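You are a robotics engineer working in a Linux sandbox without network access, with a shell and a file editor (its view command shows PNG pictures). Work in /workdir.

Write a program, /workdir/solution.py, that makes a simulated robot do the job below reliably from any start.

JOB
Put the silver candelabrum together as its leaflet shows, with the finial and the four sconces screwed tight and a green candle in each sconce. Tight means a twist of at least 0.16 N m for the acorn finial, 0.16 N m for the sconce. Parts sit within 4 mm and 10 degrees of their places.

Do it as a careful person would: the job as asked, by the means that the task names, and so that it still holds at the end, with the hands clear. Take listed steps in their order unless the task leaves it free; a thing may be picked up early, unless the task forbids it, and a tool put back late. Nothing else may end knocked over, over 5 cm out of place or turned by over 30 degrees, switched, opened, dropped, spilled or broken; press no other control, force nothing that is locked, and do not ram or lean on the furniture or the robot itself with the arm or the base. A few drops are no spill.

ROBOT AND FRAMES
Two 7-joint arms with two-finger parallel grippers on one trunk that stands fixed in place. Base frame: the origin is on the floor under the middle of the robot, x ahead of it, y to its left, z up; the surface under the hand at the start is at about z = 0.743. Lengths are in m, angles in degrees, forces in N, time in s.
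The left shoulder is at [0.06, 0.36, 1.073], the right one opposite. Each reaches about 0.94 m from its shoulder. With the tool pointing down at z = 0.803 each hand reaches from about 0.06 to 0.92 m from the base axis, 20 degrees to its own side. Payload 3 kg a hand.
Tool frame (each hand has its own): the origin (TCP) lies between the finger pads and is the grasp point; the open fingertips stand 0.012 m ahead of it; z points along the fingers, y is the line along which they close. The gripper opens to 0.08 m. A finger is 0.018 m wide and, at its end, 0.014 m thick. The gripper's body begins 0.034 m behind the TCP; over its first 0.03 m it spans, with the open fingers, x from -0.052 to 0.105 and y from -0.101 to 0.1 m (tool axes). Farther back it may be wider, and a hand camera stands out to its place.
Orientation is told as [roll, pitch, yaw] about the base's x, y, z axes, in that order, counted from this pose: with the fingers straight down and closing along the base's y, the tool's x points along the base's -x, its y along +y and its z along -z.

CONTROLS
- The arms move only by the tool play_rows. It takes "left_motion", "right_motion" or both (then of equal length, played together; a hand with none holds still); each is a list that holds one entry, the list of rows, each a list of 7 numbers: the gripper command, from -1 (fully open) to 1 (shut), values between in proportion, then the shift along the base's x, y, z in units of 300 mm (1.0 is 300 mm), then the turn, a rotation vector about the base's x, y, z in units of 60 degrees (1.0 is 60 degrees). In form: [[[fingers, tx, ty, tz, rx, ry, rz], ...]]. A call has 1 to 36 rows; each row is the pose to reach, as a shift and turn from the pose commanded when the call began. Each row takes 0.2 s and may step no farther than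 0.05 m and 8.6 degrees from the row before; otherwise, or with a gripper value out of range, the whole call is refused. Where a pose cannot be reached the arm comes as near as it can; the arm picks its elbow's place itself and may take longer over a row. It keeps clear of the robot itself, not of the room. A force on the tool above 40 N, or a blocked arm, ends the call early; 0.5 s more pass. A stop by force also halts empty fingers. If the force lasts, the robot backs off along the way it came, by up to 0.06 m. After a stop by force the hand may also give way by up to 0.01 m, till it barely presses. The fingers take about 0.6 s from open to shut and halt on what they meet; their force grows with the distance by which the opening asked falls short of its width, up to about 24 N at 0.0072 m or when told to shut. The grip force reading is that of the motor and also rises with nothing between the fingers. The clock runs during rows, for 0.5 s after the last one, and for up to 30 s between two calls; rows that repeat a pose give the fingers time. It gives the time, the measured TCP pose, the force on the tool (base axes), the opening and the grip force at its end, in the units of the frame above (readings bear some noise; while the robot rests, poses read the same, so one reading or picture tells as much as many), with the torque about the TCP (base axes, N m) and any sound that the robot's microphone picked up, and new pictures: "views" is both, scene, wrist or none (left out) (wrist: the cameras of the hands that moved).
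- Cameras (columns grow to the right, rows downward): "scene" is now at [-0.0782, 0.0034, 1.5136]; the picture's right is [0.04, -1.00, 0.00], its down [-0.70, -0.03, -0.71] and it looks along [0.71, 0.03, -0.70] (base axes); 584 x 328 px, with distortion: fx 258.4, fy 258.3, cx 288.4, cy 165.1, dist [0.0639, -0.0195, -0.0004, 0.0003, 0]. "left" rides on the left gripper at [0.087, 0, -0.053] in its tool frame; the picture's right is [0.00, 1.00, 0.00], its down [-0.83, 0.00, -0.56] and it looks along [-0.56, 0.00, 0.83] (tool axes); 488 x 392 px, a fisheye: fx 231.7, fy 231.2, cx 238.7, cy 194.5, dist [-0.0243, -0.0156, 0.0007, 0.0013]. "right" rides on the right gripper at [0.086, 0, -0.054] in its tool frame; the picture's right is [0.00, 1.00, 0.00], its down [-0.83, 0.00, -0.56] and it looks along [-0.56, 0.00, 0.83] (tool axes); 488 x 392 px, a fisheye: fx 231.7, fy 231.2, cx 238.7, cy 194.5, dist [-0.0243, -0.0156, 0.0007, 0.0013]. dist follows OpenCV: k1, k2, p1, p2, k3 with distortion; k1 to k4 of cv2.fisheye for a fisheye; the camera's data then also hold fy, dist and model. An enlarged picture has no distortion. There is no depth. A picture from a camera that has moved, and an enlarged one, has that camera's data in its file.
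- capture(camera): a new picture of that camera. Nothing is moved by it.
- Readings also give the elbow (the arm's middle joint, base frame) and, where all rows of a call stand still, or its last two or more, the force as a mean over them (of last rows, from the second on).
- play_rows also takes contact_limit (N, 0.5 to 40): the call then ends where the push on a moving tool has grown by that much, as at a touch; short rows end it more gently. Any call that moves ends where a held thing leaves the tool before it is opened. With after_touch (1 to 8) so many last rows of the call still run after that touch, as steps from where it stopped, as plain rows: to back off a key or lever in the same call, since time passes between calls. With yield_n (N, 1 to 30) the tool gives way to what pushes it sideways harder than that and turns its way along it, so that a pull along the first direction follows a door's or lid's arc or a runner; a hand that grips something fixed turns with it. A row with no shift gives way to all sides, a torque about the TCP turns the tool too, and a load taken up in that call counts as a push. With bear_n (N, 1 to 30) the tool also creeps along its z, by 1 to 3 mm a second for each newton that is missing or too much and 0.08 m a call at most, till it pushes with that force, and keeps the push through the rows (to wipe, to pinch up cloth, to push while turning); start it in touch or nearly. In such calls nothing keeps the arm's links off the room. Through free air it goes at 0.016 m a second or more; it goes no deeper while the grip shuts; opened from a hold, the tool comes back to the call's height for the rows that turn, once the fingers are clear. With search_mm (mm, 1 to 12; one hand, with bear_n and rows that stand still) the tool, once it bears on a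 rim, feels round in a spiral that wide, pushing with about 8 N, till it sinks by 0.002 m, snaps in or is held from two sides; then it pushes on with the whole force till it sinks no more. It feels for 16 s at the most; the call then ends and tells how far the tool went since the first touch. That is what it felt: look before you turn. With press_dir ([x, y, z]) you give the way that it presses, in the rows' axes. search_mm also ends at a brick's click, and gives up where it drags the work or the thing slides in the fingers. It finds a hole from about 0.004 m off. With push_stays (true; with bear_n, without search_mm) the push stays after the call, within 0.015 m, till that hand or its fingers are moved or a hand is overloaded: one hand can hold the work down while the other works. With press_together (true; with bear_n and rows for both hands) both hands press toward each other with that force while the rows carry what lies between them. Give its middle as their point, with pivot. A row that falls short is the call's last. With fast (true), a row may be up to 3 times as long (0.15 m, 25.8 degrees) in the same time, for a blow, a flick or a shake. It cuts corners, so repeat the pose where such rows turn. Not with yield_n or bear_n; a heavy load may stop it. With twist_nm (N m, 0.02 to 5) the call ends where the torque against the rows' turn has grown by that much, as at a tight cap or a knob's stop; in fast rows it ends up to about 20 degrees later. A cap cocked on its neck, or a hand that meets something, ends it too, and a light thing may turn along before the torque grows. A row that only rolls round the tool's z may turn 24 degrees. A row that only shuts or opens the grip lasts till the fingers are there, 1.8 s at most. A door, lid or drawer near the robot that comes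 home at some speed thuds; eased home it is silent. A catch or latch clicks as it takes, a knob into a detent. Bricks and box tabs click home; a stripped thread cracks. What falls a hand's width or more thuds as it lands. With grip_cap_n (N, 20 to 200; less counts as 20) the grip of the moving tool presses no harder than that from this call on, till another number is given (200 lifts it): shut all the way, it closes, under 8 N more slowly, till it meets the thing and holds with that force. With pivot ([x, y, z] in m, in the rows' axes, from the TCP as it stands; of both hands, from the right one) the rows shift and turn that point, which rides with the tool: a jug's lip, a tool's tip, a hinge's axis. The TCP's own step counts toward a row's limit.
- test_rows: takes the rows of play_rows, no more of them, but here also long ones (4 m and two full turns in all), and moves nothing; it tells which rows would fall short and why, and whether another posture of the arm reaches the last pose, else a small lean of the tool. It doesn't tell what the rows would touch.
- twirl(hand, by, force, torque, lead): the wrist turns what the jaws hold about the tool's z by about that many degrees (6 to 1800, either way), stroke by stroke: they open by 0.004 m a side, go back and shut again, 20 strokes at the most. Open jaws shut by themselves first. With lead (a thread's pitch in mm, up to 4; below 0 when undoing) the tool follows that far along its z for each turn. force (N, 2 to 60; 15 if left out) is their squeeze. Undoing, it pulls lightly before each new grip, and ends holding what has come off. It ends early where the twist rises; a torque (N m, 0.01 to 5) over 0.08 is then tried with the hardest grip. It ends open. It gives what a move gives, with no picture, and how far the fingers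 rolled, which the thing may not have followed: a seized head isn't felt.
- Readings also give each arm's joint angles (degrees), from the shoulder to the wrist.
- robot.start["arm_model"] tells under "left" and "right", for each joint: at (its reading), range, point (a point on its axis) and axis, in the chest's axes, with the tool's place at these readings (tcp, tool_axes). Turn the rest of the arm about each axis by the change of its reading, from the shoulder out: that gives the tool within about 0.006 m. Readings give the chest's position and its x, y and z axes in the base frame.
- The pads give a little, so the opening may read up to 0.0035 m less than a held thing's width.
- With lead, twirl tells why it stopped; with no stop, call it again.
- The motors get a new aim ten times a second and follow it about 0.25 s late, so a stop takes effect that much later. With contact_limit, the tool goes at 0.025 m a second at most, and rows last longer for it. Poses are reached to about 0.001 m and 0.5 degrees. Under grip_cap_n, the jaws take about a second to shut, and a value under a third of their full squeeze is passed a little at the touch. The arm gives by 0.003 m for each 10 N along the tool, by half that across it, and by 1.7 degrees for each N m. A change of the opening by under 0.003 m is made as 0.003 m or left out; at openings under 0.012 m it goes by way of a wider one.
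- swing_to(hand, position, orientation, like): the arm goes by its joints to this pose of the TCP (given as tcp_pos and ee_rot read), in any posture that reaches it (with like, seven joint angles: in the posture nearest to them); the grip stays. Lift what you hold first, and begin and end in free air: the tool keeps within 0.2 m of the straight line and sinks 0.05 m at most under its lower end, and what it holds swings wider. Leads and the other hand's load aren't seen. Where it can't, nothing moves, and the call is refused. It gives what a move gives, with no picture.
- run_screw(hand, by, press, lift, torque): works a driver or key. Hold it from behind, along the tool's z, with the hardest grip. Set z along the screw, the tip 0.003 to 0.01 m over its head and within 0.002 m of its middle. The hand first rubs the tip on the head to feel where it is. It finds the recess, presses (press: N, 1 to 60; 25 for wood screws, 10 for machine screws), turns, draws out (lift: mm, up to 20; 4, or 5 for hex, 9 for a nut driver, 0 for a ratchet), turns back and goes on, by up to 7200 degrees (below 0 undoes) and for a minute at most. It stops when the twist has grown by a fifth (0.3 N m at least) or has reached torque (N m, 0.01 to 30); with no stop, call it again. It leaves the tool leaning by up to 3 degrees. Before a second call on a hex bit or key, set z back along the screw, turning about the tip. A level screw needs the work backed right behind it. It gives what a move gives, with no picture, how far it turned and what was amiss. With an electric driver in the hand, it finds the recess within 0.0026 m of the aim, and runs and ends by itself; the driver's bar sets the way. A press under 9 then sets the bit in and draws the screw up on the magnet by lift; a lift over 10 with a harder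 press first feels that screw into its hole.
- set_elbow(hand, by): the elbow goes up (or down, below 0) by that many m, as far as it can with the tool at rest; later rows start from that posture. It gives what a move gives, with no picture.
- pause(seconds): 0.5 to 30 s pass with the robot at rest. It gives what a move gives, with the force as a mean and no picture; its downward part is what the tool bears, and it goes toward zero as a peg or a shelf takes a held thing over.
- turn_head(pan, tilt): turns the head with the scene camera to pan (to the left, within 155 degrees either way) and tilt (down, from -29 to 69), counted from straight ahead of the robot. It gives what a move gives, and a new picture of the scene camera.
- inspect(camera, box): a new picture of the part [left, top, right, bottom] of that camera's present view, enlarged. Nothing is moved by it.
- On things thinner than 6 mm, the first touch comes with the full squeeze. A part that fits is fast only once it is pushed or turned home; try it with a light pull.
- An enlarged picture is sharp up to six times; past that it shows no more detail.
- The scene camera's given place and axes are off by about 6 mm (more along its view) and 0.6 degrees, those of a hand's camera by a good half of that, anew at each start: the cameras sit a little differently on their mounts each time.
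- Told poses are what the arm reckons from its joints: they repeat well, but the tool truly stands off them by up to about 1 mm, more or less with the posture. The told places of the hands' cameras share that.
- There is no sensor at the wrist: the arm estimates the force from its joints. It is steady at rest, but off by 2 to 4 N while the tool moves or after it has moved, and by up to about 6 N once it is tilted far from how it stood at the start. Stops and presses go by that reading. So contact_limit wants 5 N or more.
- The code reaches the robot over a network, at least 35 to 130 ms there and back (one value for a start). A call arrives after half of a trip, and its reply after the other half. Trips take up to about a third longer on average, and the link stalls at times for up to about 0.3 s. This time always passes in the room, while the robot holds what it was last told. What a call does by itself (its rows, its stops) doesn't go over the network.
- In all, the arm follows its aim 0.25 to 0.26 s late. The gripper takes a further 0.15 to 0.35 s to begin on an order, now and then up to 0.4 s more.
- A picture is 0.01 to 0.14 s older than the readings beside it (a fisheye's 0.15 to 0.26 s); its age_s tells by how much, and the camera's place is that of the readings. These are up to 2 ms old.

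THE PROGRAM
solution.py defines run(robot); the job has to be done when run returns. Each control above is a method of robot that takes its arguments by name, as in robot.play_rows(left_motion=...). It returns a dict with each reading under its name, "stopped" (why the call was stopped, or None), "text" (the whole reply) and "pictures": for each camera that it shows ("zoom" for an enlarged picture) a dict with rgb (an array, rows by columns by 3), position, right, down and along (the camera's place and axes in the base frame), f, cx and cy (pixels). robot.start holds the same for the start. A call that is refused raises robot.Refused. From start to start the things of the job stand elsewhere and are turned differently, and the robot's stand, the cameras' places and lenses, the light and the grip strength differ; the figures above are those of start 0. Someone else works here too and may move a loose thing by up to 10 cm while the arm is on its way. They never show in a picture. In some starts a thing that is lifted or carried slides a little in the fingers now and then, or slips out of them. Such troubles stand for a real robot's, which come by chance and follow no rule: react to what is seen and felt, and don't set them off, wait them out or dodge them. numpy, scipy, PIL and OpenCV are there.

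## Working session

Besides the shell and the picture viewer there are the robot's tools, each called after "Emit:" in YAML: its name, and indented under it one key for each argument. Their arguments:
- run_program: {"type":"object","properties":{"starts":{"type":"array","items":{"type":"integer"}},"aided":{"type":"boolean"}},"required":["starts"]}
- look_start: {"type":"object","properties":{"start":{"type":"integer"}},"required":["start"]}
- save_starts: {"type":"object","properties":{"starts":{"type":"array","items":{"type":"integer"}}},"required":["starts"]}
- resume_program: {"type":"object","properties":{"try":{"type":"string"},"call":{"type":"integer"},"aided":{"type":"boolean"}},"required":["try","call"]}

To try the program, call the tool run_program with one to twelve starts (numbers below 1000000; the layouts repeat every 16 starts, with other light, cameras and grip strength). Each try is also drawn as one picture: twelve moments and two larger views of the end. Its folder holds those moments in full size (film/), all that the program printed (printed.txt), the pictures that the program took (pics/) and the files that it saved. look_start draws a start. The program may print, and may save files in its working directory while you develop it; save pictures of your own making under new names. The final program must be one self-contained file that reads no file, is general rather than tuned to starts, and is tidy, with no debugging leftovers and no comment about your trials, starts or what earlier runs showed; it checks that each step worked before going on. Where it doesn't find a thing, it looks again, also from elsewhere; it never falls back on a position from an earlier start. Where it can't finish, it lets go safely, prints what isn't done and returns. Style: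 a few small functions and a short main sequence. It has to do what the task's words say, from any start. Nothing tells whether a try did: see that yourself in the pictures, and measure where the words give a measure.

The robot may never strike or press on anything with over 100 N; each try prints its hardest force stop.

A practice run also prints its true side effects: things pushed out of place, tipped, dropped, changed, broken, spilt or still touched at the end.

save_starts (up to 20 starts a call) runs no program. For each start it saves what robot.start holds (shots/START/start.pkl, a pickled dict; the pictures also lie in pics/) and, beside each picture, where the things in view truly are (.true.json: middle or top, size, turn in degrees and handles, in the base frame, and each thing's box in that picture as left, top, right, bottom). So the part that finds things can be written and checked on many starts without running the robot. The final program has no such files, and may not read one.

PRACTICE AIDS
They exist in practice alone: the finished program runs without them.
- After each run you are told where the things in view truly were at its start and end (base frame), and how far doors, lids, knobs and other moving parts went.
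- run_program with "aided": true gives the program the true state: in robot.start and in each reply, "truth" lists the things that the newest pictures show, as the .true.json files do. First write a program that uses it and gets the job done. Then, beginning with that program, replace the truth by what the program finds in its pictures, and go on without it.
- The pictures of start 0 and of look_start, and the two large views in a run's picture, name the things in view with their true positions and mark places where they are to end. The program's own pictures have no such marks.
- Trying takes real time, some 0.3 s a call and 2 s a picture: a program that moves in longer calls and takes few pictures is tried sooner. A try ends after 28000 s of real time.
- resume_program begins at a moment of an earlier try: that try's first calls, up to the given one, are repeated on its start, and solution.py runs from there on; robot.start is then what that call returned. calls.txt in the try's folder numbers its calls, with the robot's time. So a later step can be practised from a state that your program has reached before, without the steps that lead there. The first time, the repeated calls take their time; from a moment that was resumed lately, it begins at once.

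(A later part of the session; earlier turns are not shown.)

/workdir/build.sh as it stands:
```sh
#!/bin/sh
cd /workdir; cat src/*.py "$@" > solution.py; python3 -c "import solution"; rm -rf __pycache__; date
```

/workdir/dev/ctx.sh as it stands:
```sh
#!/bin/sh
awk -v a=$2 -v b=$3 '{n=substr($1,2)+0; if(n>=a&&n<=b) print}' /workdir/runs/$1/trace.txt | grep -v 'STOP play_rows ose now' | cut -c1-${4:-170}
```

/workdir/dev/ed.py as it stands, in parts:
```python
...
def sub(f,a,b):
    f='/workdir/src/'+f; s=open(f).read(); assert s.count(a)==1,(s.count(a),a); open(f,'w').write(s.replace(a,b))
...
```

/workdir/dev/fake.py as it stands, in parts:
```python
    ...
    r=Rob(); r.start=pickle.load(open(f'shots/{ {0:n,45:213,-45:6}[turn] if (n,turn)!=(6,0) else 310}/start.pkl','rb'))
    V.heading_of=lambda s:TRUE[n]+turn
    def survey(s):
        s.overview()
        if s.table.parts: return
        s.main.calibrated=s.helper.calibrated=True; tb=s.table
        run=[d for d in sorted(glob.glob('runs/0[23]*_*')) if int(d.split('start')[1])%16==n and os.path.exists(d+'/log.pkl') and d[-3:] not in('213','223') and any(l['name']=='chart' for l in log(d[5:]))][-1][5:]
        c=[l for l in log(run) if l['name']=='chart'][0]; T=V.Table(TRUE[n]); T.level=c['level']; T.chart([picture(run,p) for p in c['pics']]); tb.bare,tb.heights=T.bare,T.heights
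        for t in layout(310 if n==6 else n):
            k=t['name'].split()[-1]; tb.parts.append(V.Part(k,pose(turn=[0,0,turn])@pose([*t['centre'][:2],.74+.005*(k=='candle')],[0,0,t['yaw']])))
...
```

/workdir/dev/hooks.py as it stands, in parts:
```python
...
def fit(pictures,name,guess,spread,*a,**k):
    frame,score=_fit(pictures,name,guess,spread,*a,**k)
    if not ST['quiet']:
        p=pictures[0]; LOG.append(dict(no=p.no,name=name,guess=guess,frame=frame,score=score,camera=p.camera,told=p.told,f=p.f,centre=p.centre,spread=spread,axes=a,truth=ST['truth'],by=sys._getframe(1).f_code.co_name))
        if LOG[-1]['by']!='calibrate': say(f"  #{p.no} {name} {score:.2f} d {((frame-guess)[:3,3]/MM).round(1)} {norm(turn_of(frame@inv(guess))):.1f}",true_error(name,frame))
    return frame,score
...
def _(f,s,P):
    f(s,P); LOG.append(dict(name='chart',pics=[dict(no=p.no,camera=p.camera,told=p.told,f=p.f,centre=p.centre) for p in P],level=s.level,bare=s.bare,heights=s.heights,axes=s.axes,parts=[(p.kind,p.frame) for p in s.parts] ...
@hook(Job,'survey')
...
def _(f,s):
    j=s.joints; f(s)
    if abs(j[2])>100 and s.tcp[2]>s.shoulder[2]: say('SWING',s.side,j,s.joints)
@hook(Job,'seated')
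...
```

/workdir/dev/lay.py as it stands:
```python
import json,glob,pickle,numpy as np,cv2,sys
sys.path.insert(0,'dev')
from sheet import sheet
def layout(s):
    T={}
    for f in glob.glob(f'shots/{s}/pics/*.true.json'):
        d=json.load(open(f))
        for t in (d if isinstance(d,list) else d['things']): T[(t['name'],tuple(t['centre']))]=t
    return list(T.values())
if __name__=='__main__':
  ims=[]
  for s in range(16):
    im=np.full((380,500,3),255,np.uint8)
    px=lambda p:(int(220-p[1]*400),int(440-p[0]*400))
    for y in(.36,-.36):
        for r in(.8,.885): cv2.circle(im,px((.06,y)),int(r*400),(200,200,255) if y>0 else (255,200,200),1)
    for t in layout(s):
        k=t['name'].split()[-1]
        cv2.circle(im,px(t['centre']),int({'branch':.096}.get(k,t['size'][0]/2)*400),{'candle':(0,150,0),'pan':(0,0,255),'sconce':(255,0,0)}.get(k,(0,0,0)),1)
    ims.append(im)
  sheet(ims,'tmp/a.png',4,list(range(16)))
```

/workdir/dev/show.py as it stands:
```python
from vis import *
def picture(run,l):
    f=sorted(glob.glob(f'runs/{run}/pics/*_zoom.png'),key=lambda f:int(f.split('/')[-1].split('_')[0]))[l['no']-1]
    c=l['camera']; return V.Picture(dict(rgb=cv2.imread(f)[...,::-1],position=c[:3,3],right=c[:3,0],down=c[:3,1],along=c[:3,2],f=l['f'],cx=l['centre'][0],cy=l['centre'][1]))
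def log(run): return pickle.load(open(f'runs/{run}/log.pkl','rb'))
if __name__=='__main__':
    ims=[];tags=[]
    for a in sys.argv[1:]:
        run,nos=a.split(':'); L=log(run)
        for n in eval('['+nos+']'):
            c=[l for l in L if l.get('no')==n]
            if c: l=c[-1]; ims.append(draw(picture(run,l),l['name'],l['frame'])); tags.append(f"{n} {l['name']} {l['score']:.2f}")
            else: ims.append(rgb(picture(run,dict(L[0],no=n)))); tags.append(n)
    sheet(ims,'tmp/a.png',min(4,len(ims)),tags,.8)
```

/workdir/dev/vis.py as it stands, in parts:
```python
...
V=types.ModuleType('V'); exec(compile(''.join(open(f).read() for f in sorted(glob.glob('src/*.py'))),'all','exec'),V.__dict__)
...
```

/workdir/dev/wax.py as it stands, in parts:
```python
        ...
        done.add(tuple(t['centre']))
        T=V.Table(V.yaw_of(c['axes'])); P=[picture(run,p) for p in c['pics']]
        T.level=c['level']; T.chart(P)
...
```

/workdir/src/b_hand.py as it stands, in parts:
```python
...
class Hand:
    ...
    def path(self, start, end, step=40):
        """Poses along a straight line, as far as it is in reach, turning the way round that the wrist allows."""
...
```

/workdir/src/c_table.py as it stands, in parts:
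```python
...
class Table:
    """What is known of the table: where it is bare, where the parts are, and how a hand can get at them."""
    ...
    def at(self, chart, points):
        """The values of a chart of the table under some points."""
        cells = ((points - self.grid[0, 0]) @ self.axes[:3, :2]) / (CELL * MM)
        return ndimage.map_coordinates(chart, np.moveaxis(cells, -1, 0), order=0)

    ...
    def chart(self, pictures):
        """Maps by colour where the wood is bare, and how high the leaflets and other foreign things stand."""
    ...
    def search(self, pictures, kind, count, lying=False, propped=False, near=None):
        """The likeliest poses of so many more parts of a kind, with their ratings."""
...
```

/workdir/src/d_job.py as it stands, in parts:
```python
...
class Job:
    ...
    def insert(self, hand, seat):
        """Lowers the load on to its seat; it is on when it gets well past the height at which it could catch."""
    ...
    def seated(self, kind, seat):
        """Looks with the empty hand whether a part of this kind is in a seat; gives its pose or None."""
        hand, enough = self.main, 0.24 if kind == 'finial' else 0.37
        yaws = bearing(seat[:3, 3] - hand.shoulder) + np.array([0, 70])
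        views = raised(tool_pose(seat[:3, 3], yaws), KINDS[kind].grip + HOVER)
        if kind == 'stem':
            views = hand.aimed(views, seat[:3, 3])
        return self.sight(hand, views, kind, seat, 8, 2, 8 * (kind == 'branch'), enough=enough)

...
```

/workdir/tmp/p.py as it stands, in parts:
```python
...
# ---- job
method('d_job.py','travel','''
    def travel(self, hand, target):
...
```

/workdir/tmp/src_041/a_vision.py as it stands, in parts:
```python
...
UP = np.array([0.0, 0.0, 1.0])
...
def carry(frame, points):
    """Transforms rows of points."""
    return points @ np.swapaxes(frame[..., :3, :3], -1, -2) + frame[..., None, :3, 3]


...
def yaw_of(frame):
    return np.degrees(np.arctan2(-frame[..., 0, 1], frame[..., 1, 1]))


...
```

```bash
cd /workdir; sed -i "s/V.Table(V.yaw_of(c\['axes'\]))/V.Table(V.yaw_of(c['axes']),c.get('edge',520))/" dev/*.py; sed -i "s/V.heading_of=lambda s:TRUE\[n\]+turn/V.near_edge=lambda s:(TRUE[n]+turn,520)/; s/V.Table(TRUE\[n\])/V.Table(TRUE[n],520)/" dev/fake.py; sed -i "s/axes=s.axes,parts/axes=s.axes,edge=s.grid[0,0]@s.axes[:3,0]\/MM+10,parts/; s/if abs(j\[2\])>100 and s.tcp\[2\]>s.shoulder\[2\]: say/if abs(j[2])>90 or j[3]<25 or abs(j[0])>160: say/" dev/hooks.py; ./build.sh dev/hooks.py; head -12 dev/vis.py; cat > dev/seat.py <<'E'
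from show import *
import collections
D=collections.defaultdict(list)
for f in sorted(glob.glob('runs/0[34]*/log.pkl')):
    run=f[5:-8]
    if int(run[:3])<34: continue
    for l in log(run):
        if l.get('spread')!=4 or l.get('by')!='sight' or not l.get('truth'): continue
        k=l['name']
        if k not in sys.argv[1:]: continue
        c=V.carry(l['guess'],V.UP[None]*1e-3*{'stem':35,'branch':22,'finial':19,'pan':5,'sconce':19,'candle':50}[k])[0]
        T=[np.linalg.norm(t['centre']-c) for t in l['truth'] if t['name'].split()[-1]==k]
        there=min(T+[1])<.02
        if there and l['score']>(.28 if k=='finial' else .5) or not there and l['score']<.14: continue
        fr,s=V.fit([picture(run,l)],k,l['guess'],8,2,8*(k=='branch'))
        D[k,there].append((round(float(s),2),round(float(l['score']),2),run[1:3]+run[9:],l['no']))
for k in sorted(D): v=sorted(D[k]); print(k,len(v),v[:6] if k[1] else v[-6:])
E
time python3 dev/seat.py pan finial candle stem sconce
```

```text
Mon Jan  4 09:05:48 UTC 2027
import sys,pickle,time,glob,types; sys.path[:0]=['dev']
import numpy as np, cv2
from sheet import sheet
np.set_printoptions(suppress=True,linewidth=160)
V=types.ModuleType('V'); exec(compile(''.join(open(f).read() for f in sorted(glob.glob('src/*.py'))),'all','exec'),V.__dict__)
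pose=V.pose
def rgb(pic): return np.ascontiguousarray((np.exp(pic.logs)-7.5).astype(np.uint8))
def draw(pic,kind,frame,im=None,col=(0,255,255)):
    im=rgb(pic) if im is None else im
    got=[]; old=cv2.remap
    def spy(a,at,*r,**k): got.append(at); return old(a,at,*r,**k)
    cv2.remap=spy
('candle', np.False_) 92 [(0.3, 0.22, '345', 153), (0.3, 0.25, '343', 88), (0.3, 0.26, '35209', 125), (0.31, 0.27, '35209', 135), (0.32, 0.26, '35209', 143), (0.32, 0.28, '35209', 151)]
('candle', np.True_) 2 [(0.69, 0.31, '35209', 116), (0.74, 0.41, '35209', 117)]
('finial', np.False_) 11 [(0.2, 0.16, '35211', 61), (0.21, 0.14, '34108', 85), (0.23, 0.15, '35217', 39), (0.24, 0.14, '34108', 52), (0.24, 0.14, '34108', 63), (0.24, 0.15, '35211', 49)]
('finial', np.True_) 4 [(0.1, 0.24, '35208', 64), (0.2, 0.18, '41341', 57), (0.21, 0.24, '35212', 33), (0.26, 0.27, '35209', 39)]
('pan', np.False_) 17 [(0.31, 0.17, '35211', 103), (0.33, 0.25, '341', 69), (0.33, 0.27, '341', 76), (0.33, 0.33, '341', 90), (0.35, 0.32, '341', 83), (0.36, 0.36, '341', 97)]
('pan', np.True_) 20 [(0.17, 0.16, '35214', 235), (0.18, 0.16, '35214', 206), (0.18, 0.16, '35214', 230), (0.18, 0.17, '35214', 224), (0.18, 0.19, '35214', 236), (0.19, 0.15, '35214', 200)]
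('sconce', np.True_) 8 [(0.34, 0.4, '34118', 171), (0.44, 0.47, '41326', 76), (0.47, 0.11, '41341', 83), (0.52, 0.14, '41213', 59), (0.58, 0.1, '41213', 58), (0.73, 0.07, '41213', 64)]
('stem', np.False_) 27 [(0.19, 0.2, '343', 22), (0.19, 0.2, '345', 21), (0.19, 0.2, '41326', 35), (0.2, 0.2, '343', 21), (0.2, 0.21, '34118', 28), (0.21, 0.21, '35214', 22)]
('stem', np.True_) 5 [(0.39, 0.4, '41341', 49), (0.41, 0.44, '41341', 48), (0.43, 0.15, '41341', 42), (0.44, 0.46, '41213', 18), (0.71, 0.16, '41341', 43)]
real	0m14.320s
user	0m13.431s
sys	0m0.739s
```

```bash
cd /workdir; python3 - <<'E'
import sys; sys.path.insert(0,'dev')
from ed import *
sub('d_job.py',"kind, seat, 8, 2, 8","kind, seat, across, 2, 8")
sub('d_job.py',"hand, enough = self.main, 0.24 if kind == 'finial' else 0.37","hand, enough, across = self.main, 0.24 if kind == 'finial' else 0.37, 9 if kind in ('stem', 'sconce') else 4")
E
dev/ctx.sh 041_start213 436 497 330; dev/ctx.sh 041_start213 546 600 330; awk '$1>=452 && $1<=492' runs/041_start213/joints.txt | cut -c1-150
```

```text
[439 853s]   #56 sconce 0.76 d [0.6 0.3 0. ] 0.0 err [-0.2 -0.5  1.2] tilt 0
[439 853s] PICK left sconce [0.719 0.555 0.762] y13 t0
[448 869s]   #57 pan 0.50 d [-7.  -4.1  0. ] 0.0 err [ 0.1 -0.7  1.2] tilt 0
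[452 878s] INSERT sconce [-0.3 -0.2 -0. ] [-0.1, -3.6, 0.5] w 28.9
[489 949s] TIGHT sconce 11 [ 1.  -3.8 -0.1] -0.03/28.9 -0.03/30.4 0.03/28.9 -0.15/30.4 -0.05/28.9 0.04/28.9 0.06/28.9 0.15/28.9 0.35/28.9 0.15/28.9 0.55/28.9
[493 954s]   #58 sconce 0.10 d [ 0.9 -4.  -2. ] 0.0 err [ 1.   1.3 -0.8] tilt 0
[495 957s]   #59 sconce 0.14 d [-0.2 -4.  -2. ] 0.0 err [-0.   1.3 -0.8] tilt 0
[495 957s] SEATED sconce False 0.10 0.14
[495 957s] MISHAP the sconce is not in its seat
[549 1058s] SPOT [0.763 0.325 0.734]
[564 1081s]   #68 candle 0.04 d [-11.   -5.7   0. ] 0.0 err [24.5 94.2  1.2] tilt 0
[571 1088s]   #69 candle 0.12 d [-12.   -9.6   0. ] 0.0 err [23.5 90.2  1.2] tilt 0
[571 1088s] MISHAP the candle is not seen where it is expected
[576 1097s]   SHORT left [0.845 0.068 1.1  ] [-64.1  23.3  -0.4] [ 0.4 -0.3 -0.1] [-147.1, -61.6, 129.7, 25.9, 43.5, 100.0, 51.0]
[578 1100s] SWING left [-147.1, -61.6, 129.7, 25.9, 43.5, 100.0, 51.0] [-147.2, -61.6, 129.9, 25.7, 43.3, 100.1, 51.1]
[582 1113s] SWING left [-147.2, -61.6, 129.9, 25.7, 43.3, 100.1, 51.1] [32.5, 59.5, -43.6, 28.1, 37.0, 98.2, 51.6]
[590 1123s] SURVEY 0.7342 [0.733] 15 sc[0.646 0.505] sc[0.575 0.438] ca[0.62  0.374] ca[0.762 0.325] ca[0.657 0.421] ca[0.583 0.327]
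[590 1123s] ODD sconce [0.59, 0.659] z 156 tilt 0 missed #73
[593 1147s]   #74 sconce 0.61 d [-0.2  1.  -0.9] 0.0 err [-0.3 -0.   0.3] tilt 0
[593 1147s] SEATED sconce True 0.61
[598 1157s] TIGHT sconce 1 [ -0.9   0.5 -84.2] 0.58/30.0
452 play_ l [0.589 0.664 0.903] [ 0  1 29] [-10  25 -21 113  12  45  -8] [-0.1, -3.6, 0.5] 0.0289
453 play_ l [0.589 0.664 0.903] [ 0  0 29] [-10  25 -21 113  12  45  -8] [-0.1, -3.6, 0.4] 0.0289
454 play_ l [0.591 0.663 0.903] [   1    0 -150] [ -39   23    9  114   -4   43 -178] [4.4, -2.7, -1.6] 0.0289
455 play_ l [0.592 0.662 0.902] [   0    0 -151] [ -38   23    9  114   -5   43 -177] [0.1, -0.1, 1.1] 0.0456
456 play_ l [0.589 0.664 0.903] [  0   0 120] [  3  28 -35 113  22  46  76] [0.2, -1.7, 0.9] 0.0456
457 play_ l [0.588 0.664 0.903] [  0   0 120] [  3  28 -35 113  22  46  76] [-1.8, -2.0, 0.9] 0.0304
458 play_ l [0.589 0.664 0.902] [   0    0 -150] [ -40   23   11  114   -6   43 -176] [-2.0, -0.4, 0.4] 0.0304
459 play_ l [0.589 0.664 0.903] [   0    0 -150] [ -40   23   11  114   -6   43 -176] [-0.3, -0.6, 0.7] 0.0464
460 play_ l [0.589 0.663 0.902] [  0   0 120] [  2  27 -34 113  21  46  76] [-0.2, -0.3, 0.9] 0.0464
461 play_ l [0.591 0.663 0.902] [  0   0 120] [  2  28 -34 113  21  46  76] [3.5, -1.3, 0.9] 0.0289
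462 play_ l [0.59  0.663 0.902] [   0    0 -150] [ -41   23   11  114   -6   43 -176] [3.1, -3.8, 1.4] 0.0289
463 play_ l [0.589 0.664 0.903] [   0    0 -150] [ -41   23   11  114   -6   43 -177] [-0.4, -2.0, 1.4] 0.0456
464 play_ l [0.589 0.664 0.902] [  0   0 120] [  1  27 -33 113  21  46  76] [-0.2, -1.2, 1.0] 0.0456
465 play_ l [0.59  0.664 0.903] [  0   0 120] [  1  27 -33 113  21  46  76] [2.6, -1.5, 1.4] 0.0304
466 play_ l [0.59  0.663 0.902] [   0    0 -150] [ -39   23   10  114   -5   43 -177] [2.9, -2.0, 1.3] 0.0304
467 play_ l [0.589 0.664 0.903] [   0    0 -150] [ -39   23   10  114   -5   43 -177] [0.3, -0.5, 1.0] 0.0464
468 play_ l [0.589 0.664 0.902] [  0   0 120] [  3  27 -34 113  22  46  76] [0.1, -1.0, 0.6] 0.0464
469 play_ l [0.591 0.663 0.903] [  0   0 120] [  3  28 -34 113  21  46  76] [5.3, -1.7, 1.2] 0.0289
470 play_ l [0.591 0.662 0.903] [ 0  0 50] [ -8  25 -22 113  13  44  12] [5.3, -3.0, 0.4] 0.0289
471 play_ l [0.592 0.662 0.902] [ 0  0 50] [ -8  25 -22 113  13  44  12] [-0.2, -1.0, 0.8] 0.046
472 play_ l [0.592 0.662 0.902] [ 0  0 50] [ -8  25 -22 113  13  44  13] [-0.3, -1.0, 0.9] 0.0289
473 play_ l [0.591 0.662 0.903] [ 0  0 44] [ -9  24 -21 114  12  44   7] [6.2, -3.6, 2.0] 0.0289
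474 play_ l [0.592 0.662 0.902] [ 0  0 44] [ -9  25 -21 113  12  44   7] [0.1, -0.9, 2.3] 0.046
475 play_ l [0.592 0.662 0.902] [ 0  0 44] [ -9  25 -21 113  12  44   7] [0.2, -1.0, 2.3] 0.0289
476 play_ l [0.592 0.662 0.903] [ 0  0 38] [-10  24 -20 114  12  44   1] [6.0, -2.8, 0.9] 0.0289
477 play_ l [0.592 0.661 0.902] [ 0  0 38] [-10  24 -20 113  11  44   1] [-0.1, -1.0, 0.6] 0.046
478 play_ l [0.592 0.661 0.902] [ 0  0 38] [-10  24 -20 113  11  44   1] [0.0, -0.9, 0.5] 0.0289
479 play_ l [0.591 0.662 0.903] [ 0  0 32] [-11  24 -19 114  11  44  -5] [6.0, -3.9, 1.0] 0.0289
480 play_ l [0.592 0.661 0.902] [ 0  0 32] [-11  24 -19 113  11  44  -4] [0.1, -0.8, 1.3] 0.046
481 play_ l [0.592 0.661 0.902] [ 0  0 32] [-11  24 -19 113  11  44  -4] [0.5, -1.0, 1.2] 0.0289
482 play_ l [0.592 0.661 0.902] [ 0  0 27] [-12  24 -18 114  10  44 -10] [5.1, -4.3, 1.3] 0.0289
483 play_ l [0.592 0.661 0.902] [ 0  0 27] [-12  24 -18 114  10  44  -9] [0.2, -1.1, 1.9] 0.046
484 play_ l [0.592 0.661 0.902] [ 0  0 27] [-12  24 -18 114  10  44  -9] [2.3, -2.5, 1.8] 0.0289
485 play_ l [0.592 0.662 0.903] [ 0  0 21] [-13  24 -17 114  10  44 -15] [5.3, -6.5, 1.1] 0.0289
486 play_ l [0.592 0.661 0.902] [ 0  0 21] [-13  24 -17 114  10  44 -14] [-0.4, -0.5, 1.1] 0.0456
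487 play_ l [0.592 0.661 0.902] [ 0  0 21] [-13  24 -17 114  10  44 -14] [-0.4, -0.7, 1.2] 0.0289
488 play_ l [0.59  0.66  0.903] [ 0  0 15] [-14  24 -16 114   9  44 -20] [0.7, -8.7, 1.6] 0.0289
489 play_ l [0.59  0.66  0.902] [ 0  0 15] [-14  24 -16 114  10  44 -21] [-0.4, -0.6, 0.4] 0.0456
490 play_ l [0.589 0.664 0.988] [ 0  0 14] [-13  16 -18 111   6  54 -19] [-0.1, -1.4, 0.6] 0.0456
491 play_ l [0.591 0.66  0.987] [ 0  0 15] [-13  16 -17 111   6  54 -18] [-1.1, -0.6, 0.6] 0.0456
492 play_ l [0.59  0.664 0.985] [ 0  0 30] [-12  17 -19 110   7  54  -4] [0.2, -1.2, 2.0] 0.0456
```

```bash
cd /workdir; ./build.sh dev/hooks.py; cat > dev/t16.py <<'E'
from show import *
# candles: z guess against truth
for f in sorted(glob.glob('runs/0[34]*/log.pkl')):
    run=f[5:-8]
    if int(run[:3])<int(sys.argv[1]): continue
    C=[l for l in log(run) if l['name']=='chart']
    for i in {0,len(C)-1}:
        c=C[i]; P=[picture(run,p) for p in c['pics']]; T=V.Table(V.yaw_of(c['axes']),520); T.level=c['level']; T.chart(P)
        H=T.search(P,'candle',4)
        U=V.ndimage.uniform_filter(1.0*T.bare,15)
        print(run,i,' '.join(f"{(fr[2,3]-T.level)*1e3:.0f}/{T.at(U,fr[None,:3,3])[0]:.2f}/{s:.2f}" for fr,s in H if s>.5))
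E
python3 dev/t16.py 35
```

```text
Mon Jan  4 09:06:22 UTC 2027
035_start208 0 5/0.03/0.80 5/0.01/0.77 5/0.02/0.74 5/0.02/0.72
035_start208 36 
035_start209 0 5/-0.00/0.80 5/0.01/0.77 5/0.00/0.73 5/0.00/0.72
035_start209 22 
035_start210 0 5/0.01/0.80 5/0.01/0.77 5/-0.00/0.76 5/0.02/0.74
035_start210 28 0/1.00/0.80
035_start211 0 5/0.02/0.76 5/0.02/0.74 5/0.01/0.73 5/0.01/0.69
035_start211 40 
035_start212 0 5/0.03/0.82 5/0.03/0.78 5/0.02/0.75 5/0.02/0.73
035_start212 15 0/1.00/0.55 0/0.87/0.50Traceback (most recent call last):
  File "/workdir/dev/t16.py", line 8, in <module>
    c=C[i]; P=[picture(run,p) for p in c['pics']]; T=V.Table(V.yaw_of(c['axes']),520); T.level=c['level']; T.chart(P)
      ~^^^
IndexError: list index out of range
```

```bash
cd /workdir; (time python3 dev/fake.py 'range(16)' 0) 2>&1 | tail -22 | cut -c1-220; python3 dev/lint.py; cat src/*.py | awk 'length>120'
```

```text
== 0 R:fo L:st R:st L:br R:br L:fi R:fi R:pa R:pa R:pa R:pa L:pa R:pa R:sc R:sc R:sc R:sc R:sc R:ca R:ca R:ca R:ca The candelabrum is complete.
== 1 R:fo R:st L:br R:br L:fi R:fi R:pa R:pa R:pa L:pa R:pa R:sc R:sc R:sc R:ca R:sc R:sc R:ca R:ca R:ca R:ca The candelabrum is complete.
== 2 R:fo L:st R:st L:br R:br L:fi R:fi R:pa R:pa R:pa R:pa R:pa R:sc R:sc R:sc R:ca R:ca R:ca R:sc R:sc R:ca R:ca R:ca R:ca The candelabrum is complete.
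== 3 R:fo L:st R:st L:br R:br L:fi R:fi R:pa R:pa R:pa R:pa R:pa R:sc R:sc R:sc R:sc R:sc R:ca R:ca R:ca R:ca The candelabrum is complete.
== 4 R:fo R:st L:br R:br L:fi R:fi R:pa R:pa R:pa R:pa R:pa R:sc R:sc R:sc R:sc R:sc R:ca R:ca R:ca R:ca The candelabrum is complete.
== 5 R:fo R:st L:br R:br L:fi R:fi R:pa R:pa R:pa L:pa R:pa R:sc R:sc L:sc R:sc R:ca R:ca R:ca R:sc R:sc R:ca R:ca R:ca R:ca The candelabrum is complete.
== 6 R:fo L:st R:st L:br R:br L:fi R:fi R:pa R:pa R:pa R:pa R:pa R:sc R:sc R:sc R:ca R:ca R:sc R:sc R:ca R:ca R:ca R:ca The candelabrum is complete.
== 7 R:fo R:st L:br R:br L:fi R:fi R:pa R:pa R:pa R:pa R:pa R:sc R:sc R:sc R:sc R:ca R:ca R:ca R:ca The candelabrum is complete.
== 8 R:fo L:st R:st L:br R:br L:fi R:fi R:pa R:pa R:pa R:sc R:pa R:pa R:sc R:sc R:sc R:sc R:ca R:ca R:ca R:ca The candelabrum is complete.
== 9 R:fo L:st R:st L:br R:br R:fi R:pa R:pa R:pa R:pa R:pa R:sc R:sc R:sc R:sc R:ca R:ca R:ca R:ca The candelabrum is complete.
== 10 R:fo L:st R:st L:br R:br R:fi R:pa R:pa R:pa R:pa R:pa R:sc R:sc R:sc R:sc R:ca R:ca R:ca R:ca The candelabrum is complete.
== 11 R:fo R:st L:br R:br L:fi R:fi R:pa R:pa R:pa R:pa R:pa R:sc R:sc R:sc R:sc R:sc R:ca R:ca R:ca R:ca The candelabrum is complete.
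== 12 R:fo R:st L:br R:br L:fi R:fi R:pa R:pa R:pa R:pa R:pa R:pa R:sc R:sc R:sc R:sc R:ca R:ca R:ca R:ca The candelabrum is complete.
== 13 R:fo L:st R:st L:br R:br R:fi R:pa R:pa R:pa R:pa R:pa R:sc R:sc R:sc R:sc R:sc R:ca R:ca R:ca R:ca The candelabrum is complete.
== 14 R:fo L:st R:st L:br R:br L:fi R:fi R:pa R:pa R:pa R:pa R:pa R:pa R:sc R:sc R:sc R:sc R:ca R:ca R:ca R:ca The candelabrum is complete.
== 15 R:fo R:st L:br R:br L:fi R:fi R:pa R:pa L:pa R:pa R:sc L:pa R:pa R:sc R:sc R:sc R:ca R:sc R:sc R:ca R:ca R:ca R:ca The candelabrum is complete.

real	1m26.511s
user	1m24.082s
sys	0m2.328s
  nodoc require 3
  nodoc raised 2
  nodoc lies 2
  nodoc turn_of 2
  nodoc yaw_of 2
  nodoc bearing 2
  nodoc wrap 2
  nodoc outline 2
  nodoc middle_of 2
  nodoc run 9
  nodoc say 1
  nodoc Spy 16
  nodoc hook 4
  nodoc _ 1
unused def true_error
  nodoc true_error 8
  nodoc fit 6
  nodoc solve_mount 2
  nodoc _ 4
  nodoc _ 2
  nodoc _ 3
  nodoc _ 2
  nodoc _ 1
  nodoc _ 3
  nodoc _ 4
  nodoc _ 1
  nodoc run 6
unused local run TRACE
unused local run JOINTS
  nodoc held 4
  nodoc _ 1
  nodoc _ 3
  nodoc _ 4
  nodoc _ 4
  nodoc _ 3
  nodoc _ 2
  nodoc _ 1
  nodoc _ 4
  nodoc _ 10
  nodoc size 2
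  nodoc gape 2
  nodoc __init__ 6
  nodoc pixels 3
  nodoc misfit 4
  nodoc __init__ 9
  nodoc read 9
  nodoc open 3
  nodoc __init__ 9
  nodoc loose 2
  nodoc clearance 2
  nodoc __init__ 7
  nodoc set_down 8
long mount 22
  nodoc __init__ 1
unused def __getattr__
  nodoc __getattr__ 14
  nodoc deco 2
  nodoc missing 2
  nodoc effort 2
  nodoc call 11
```

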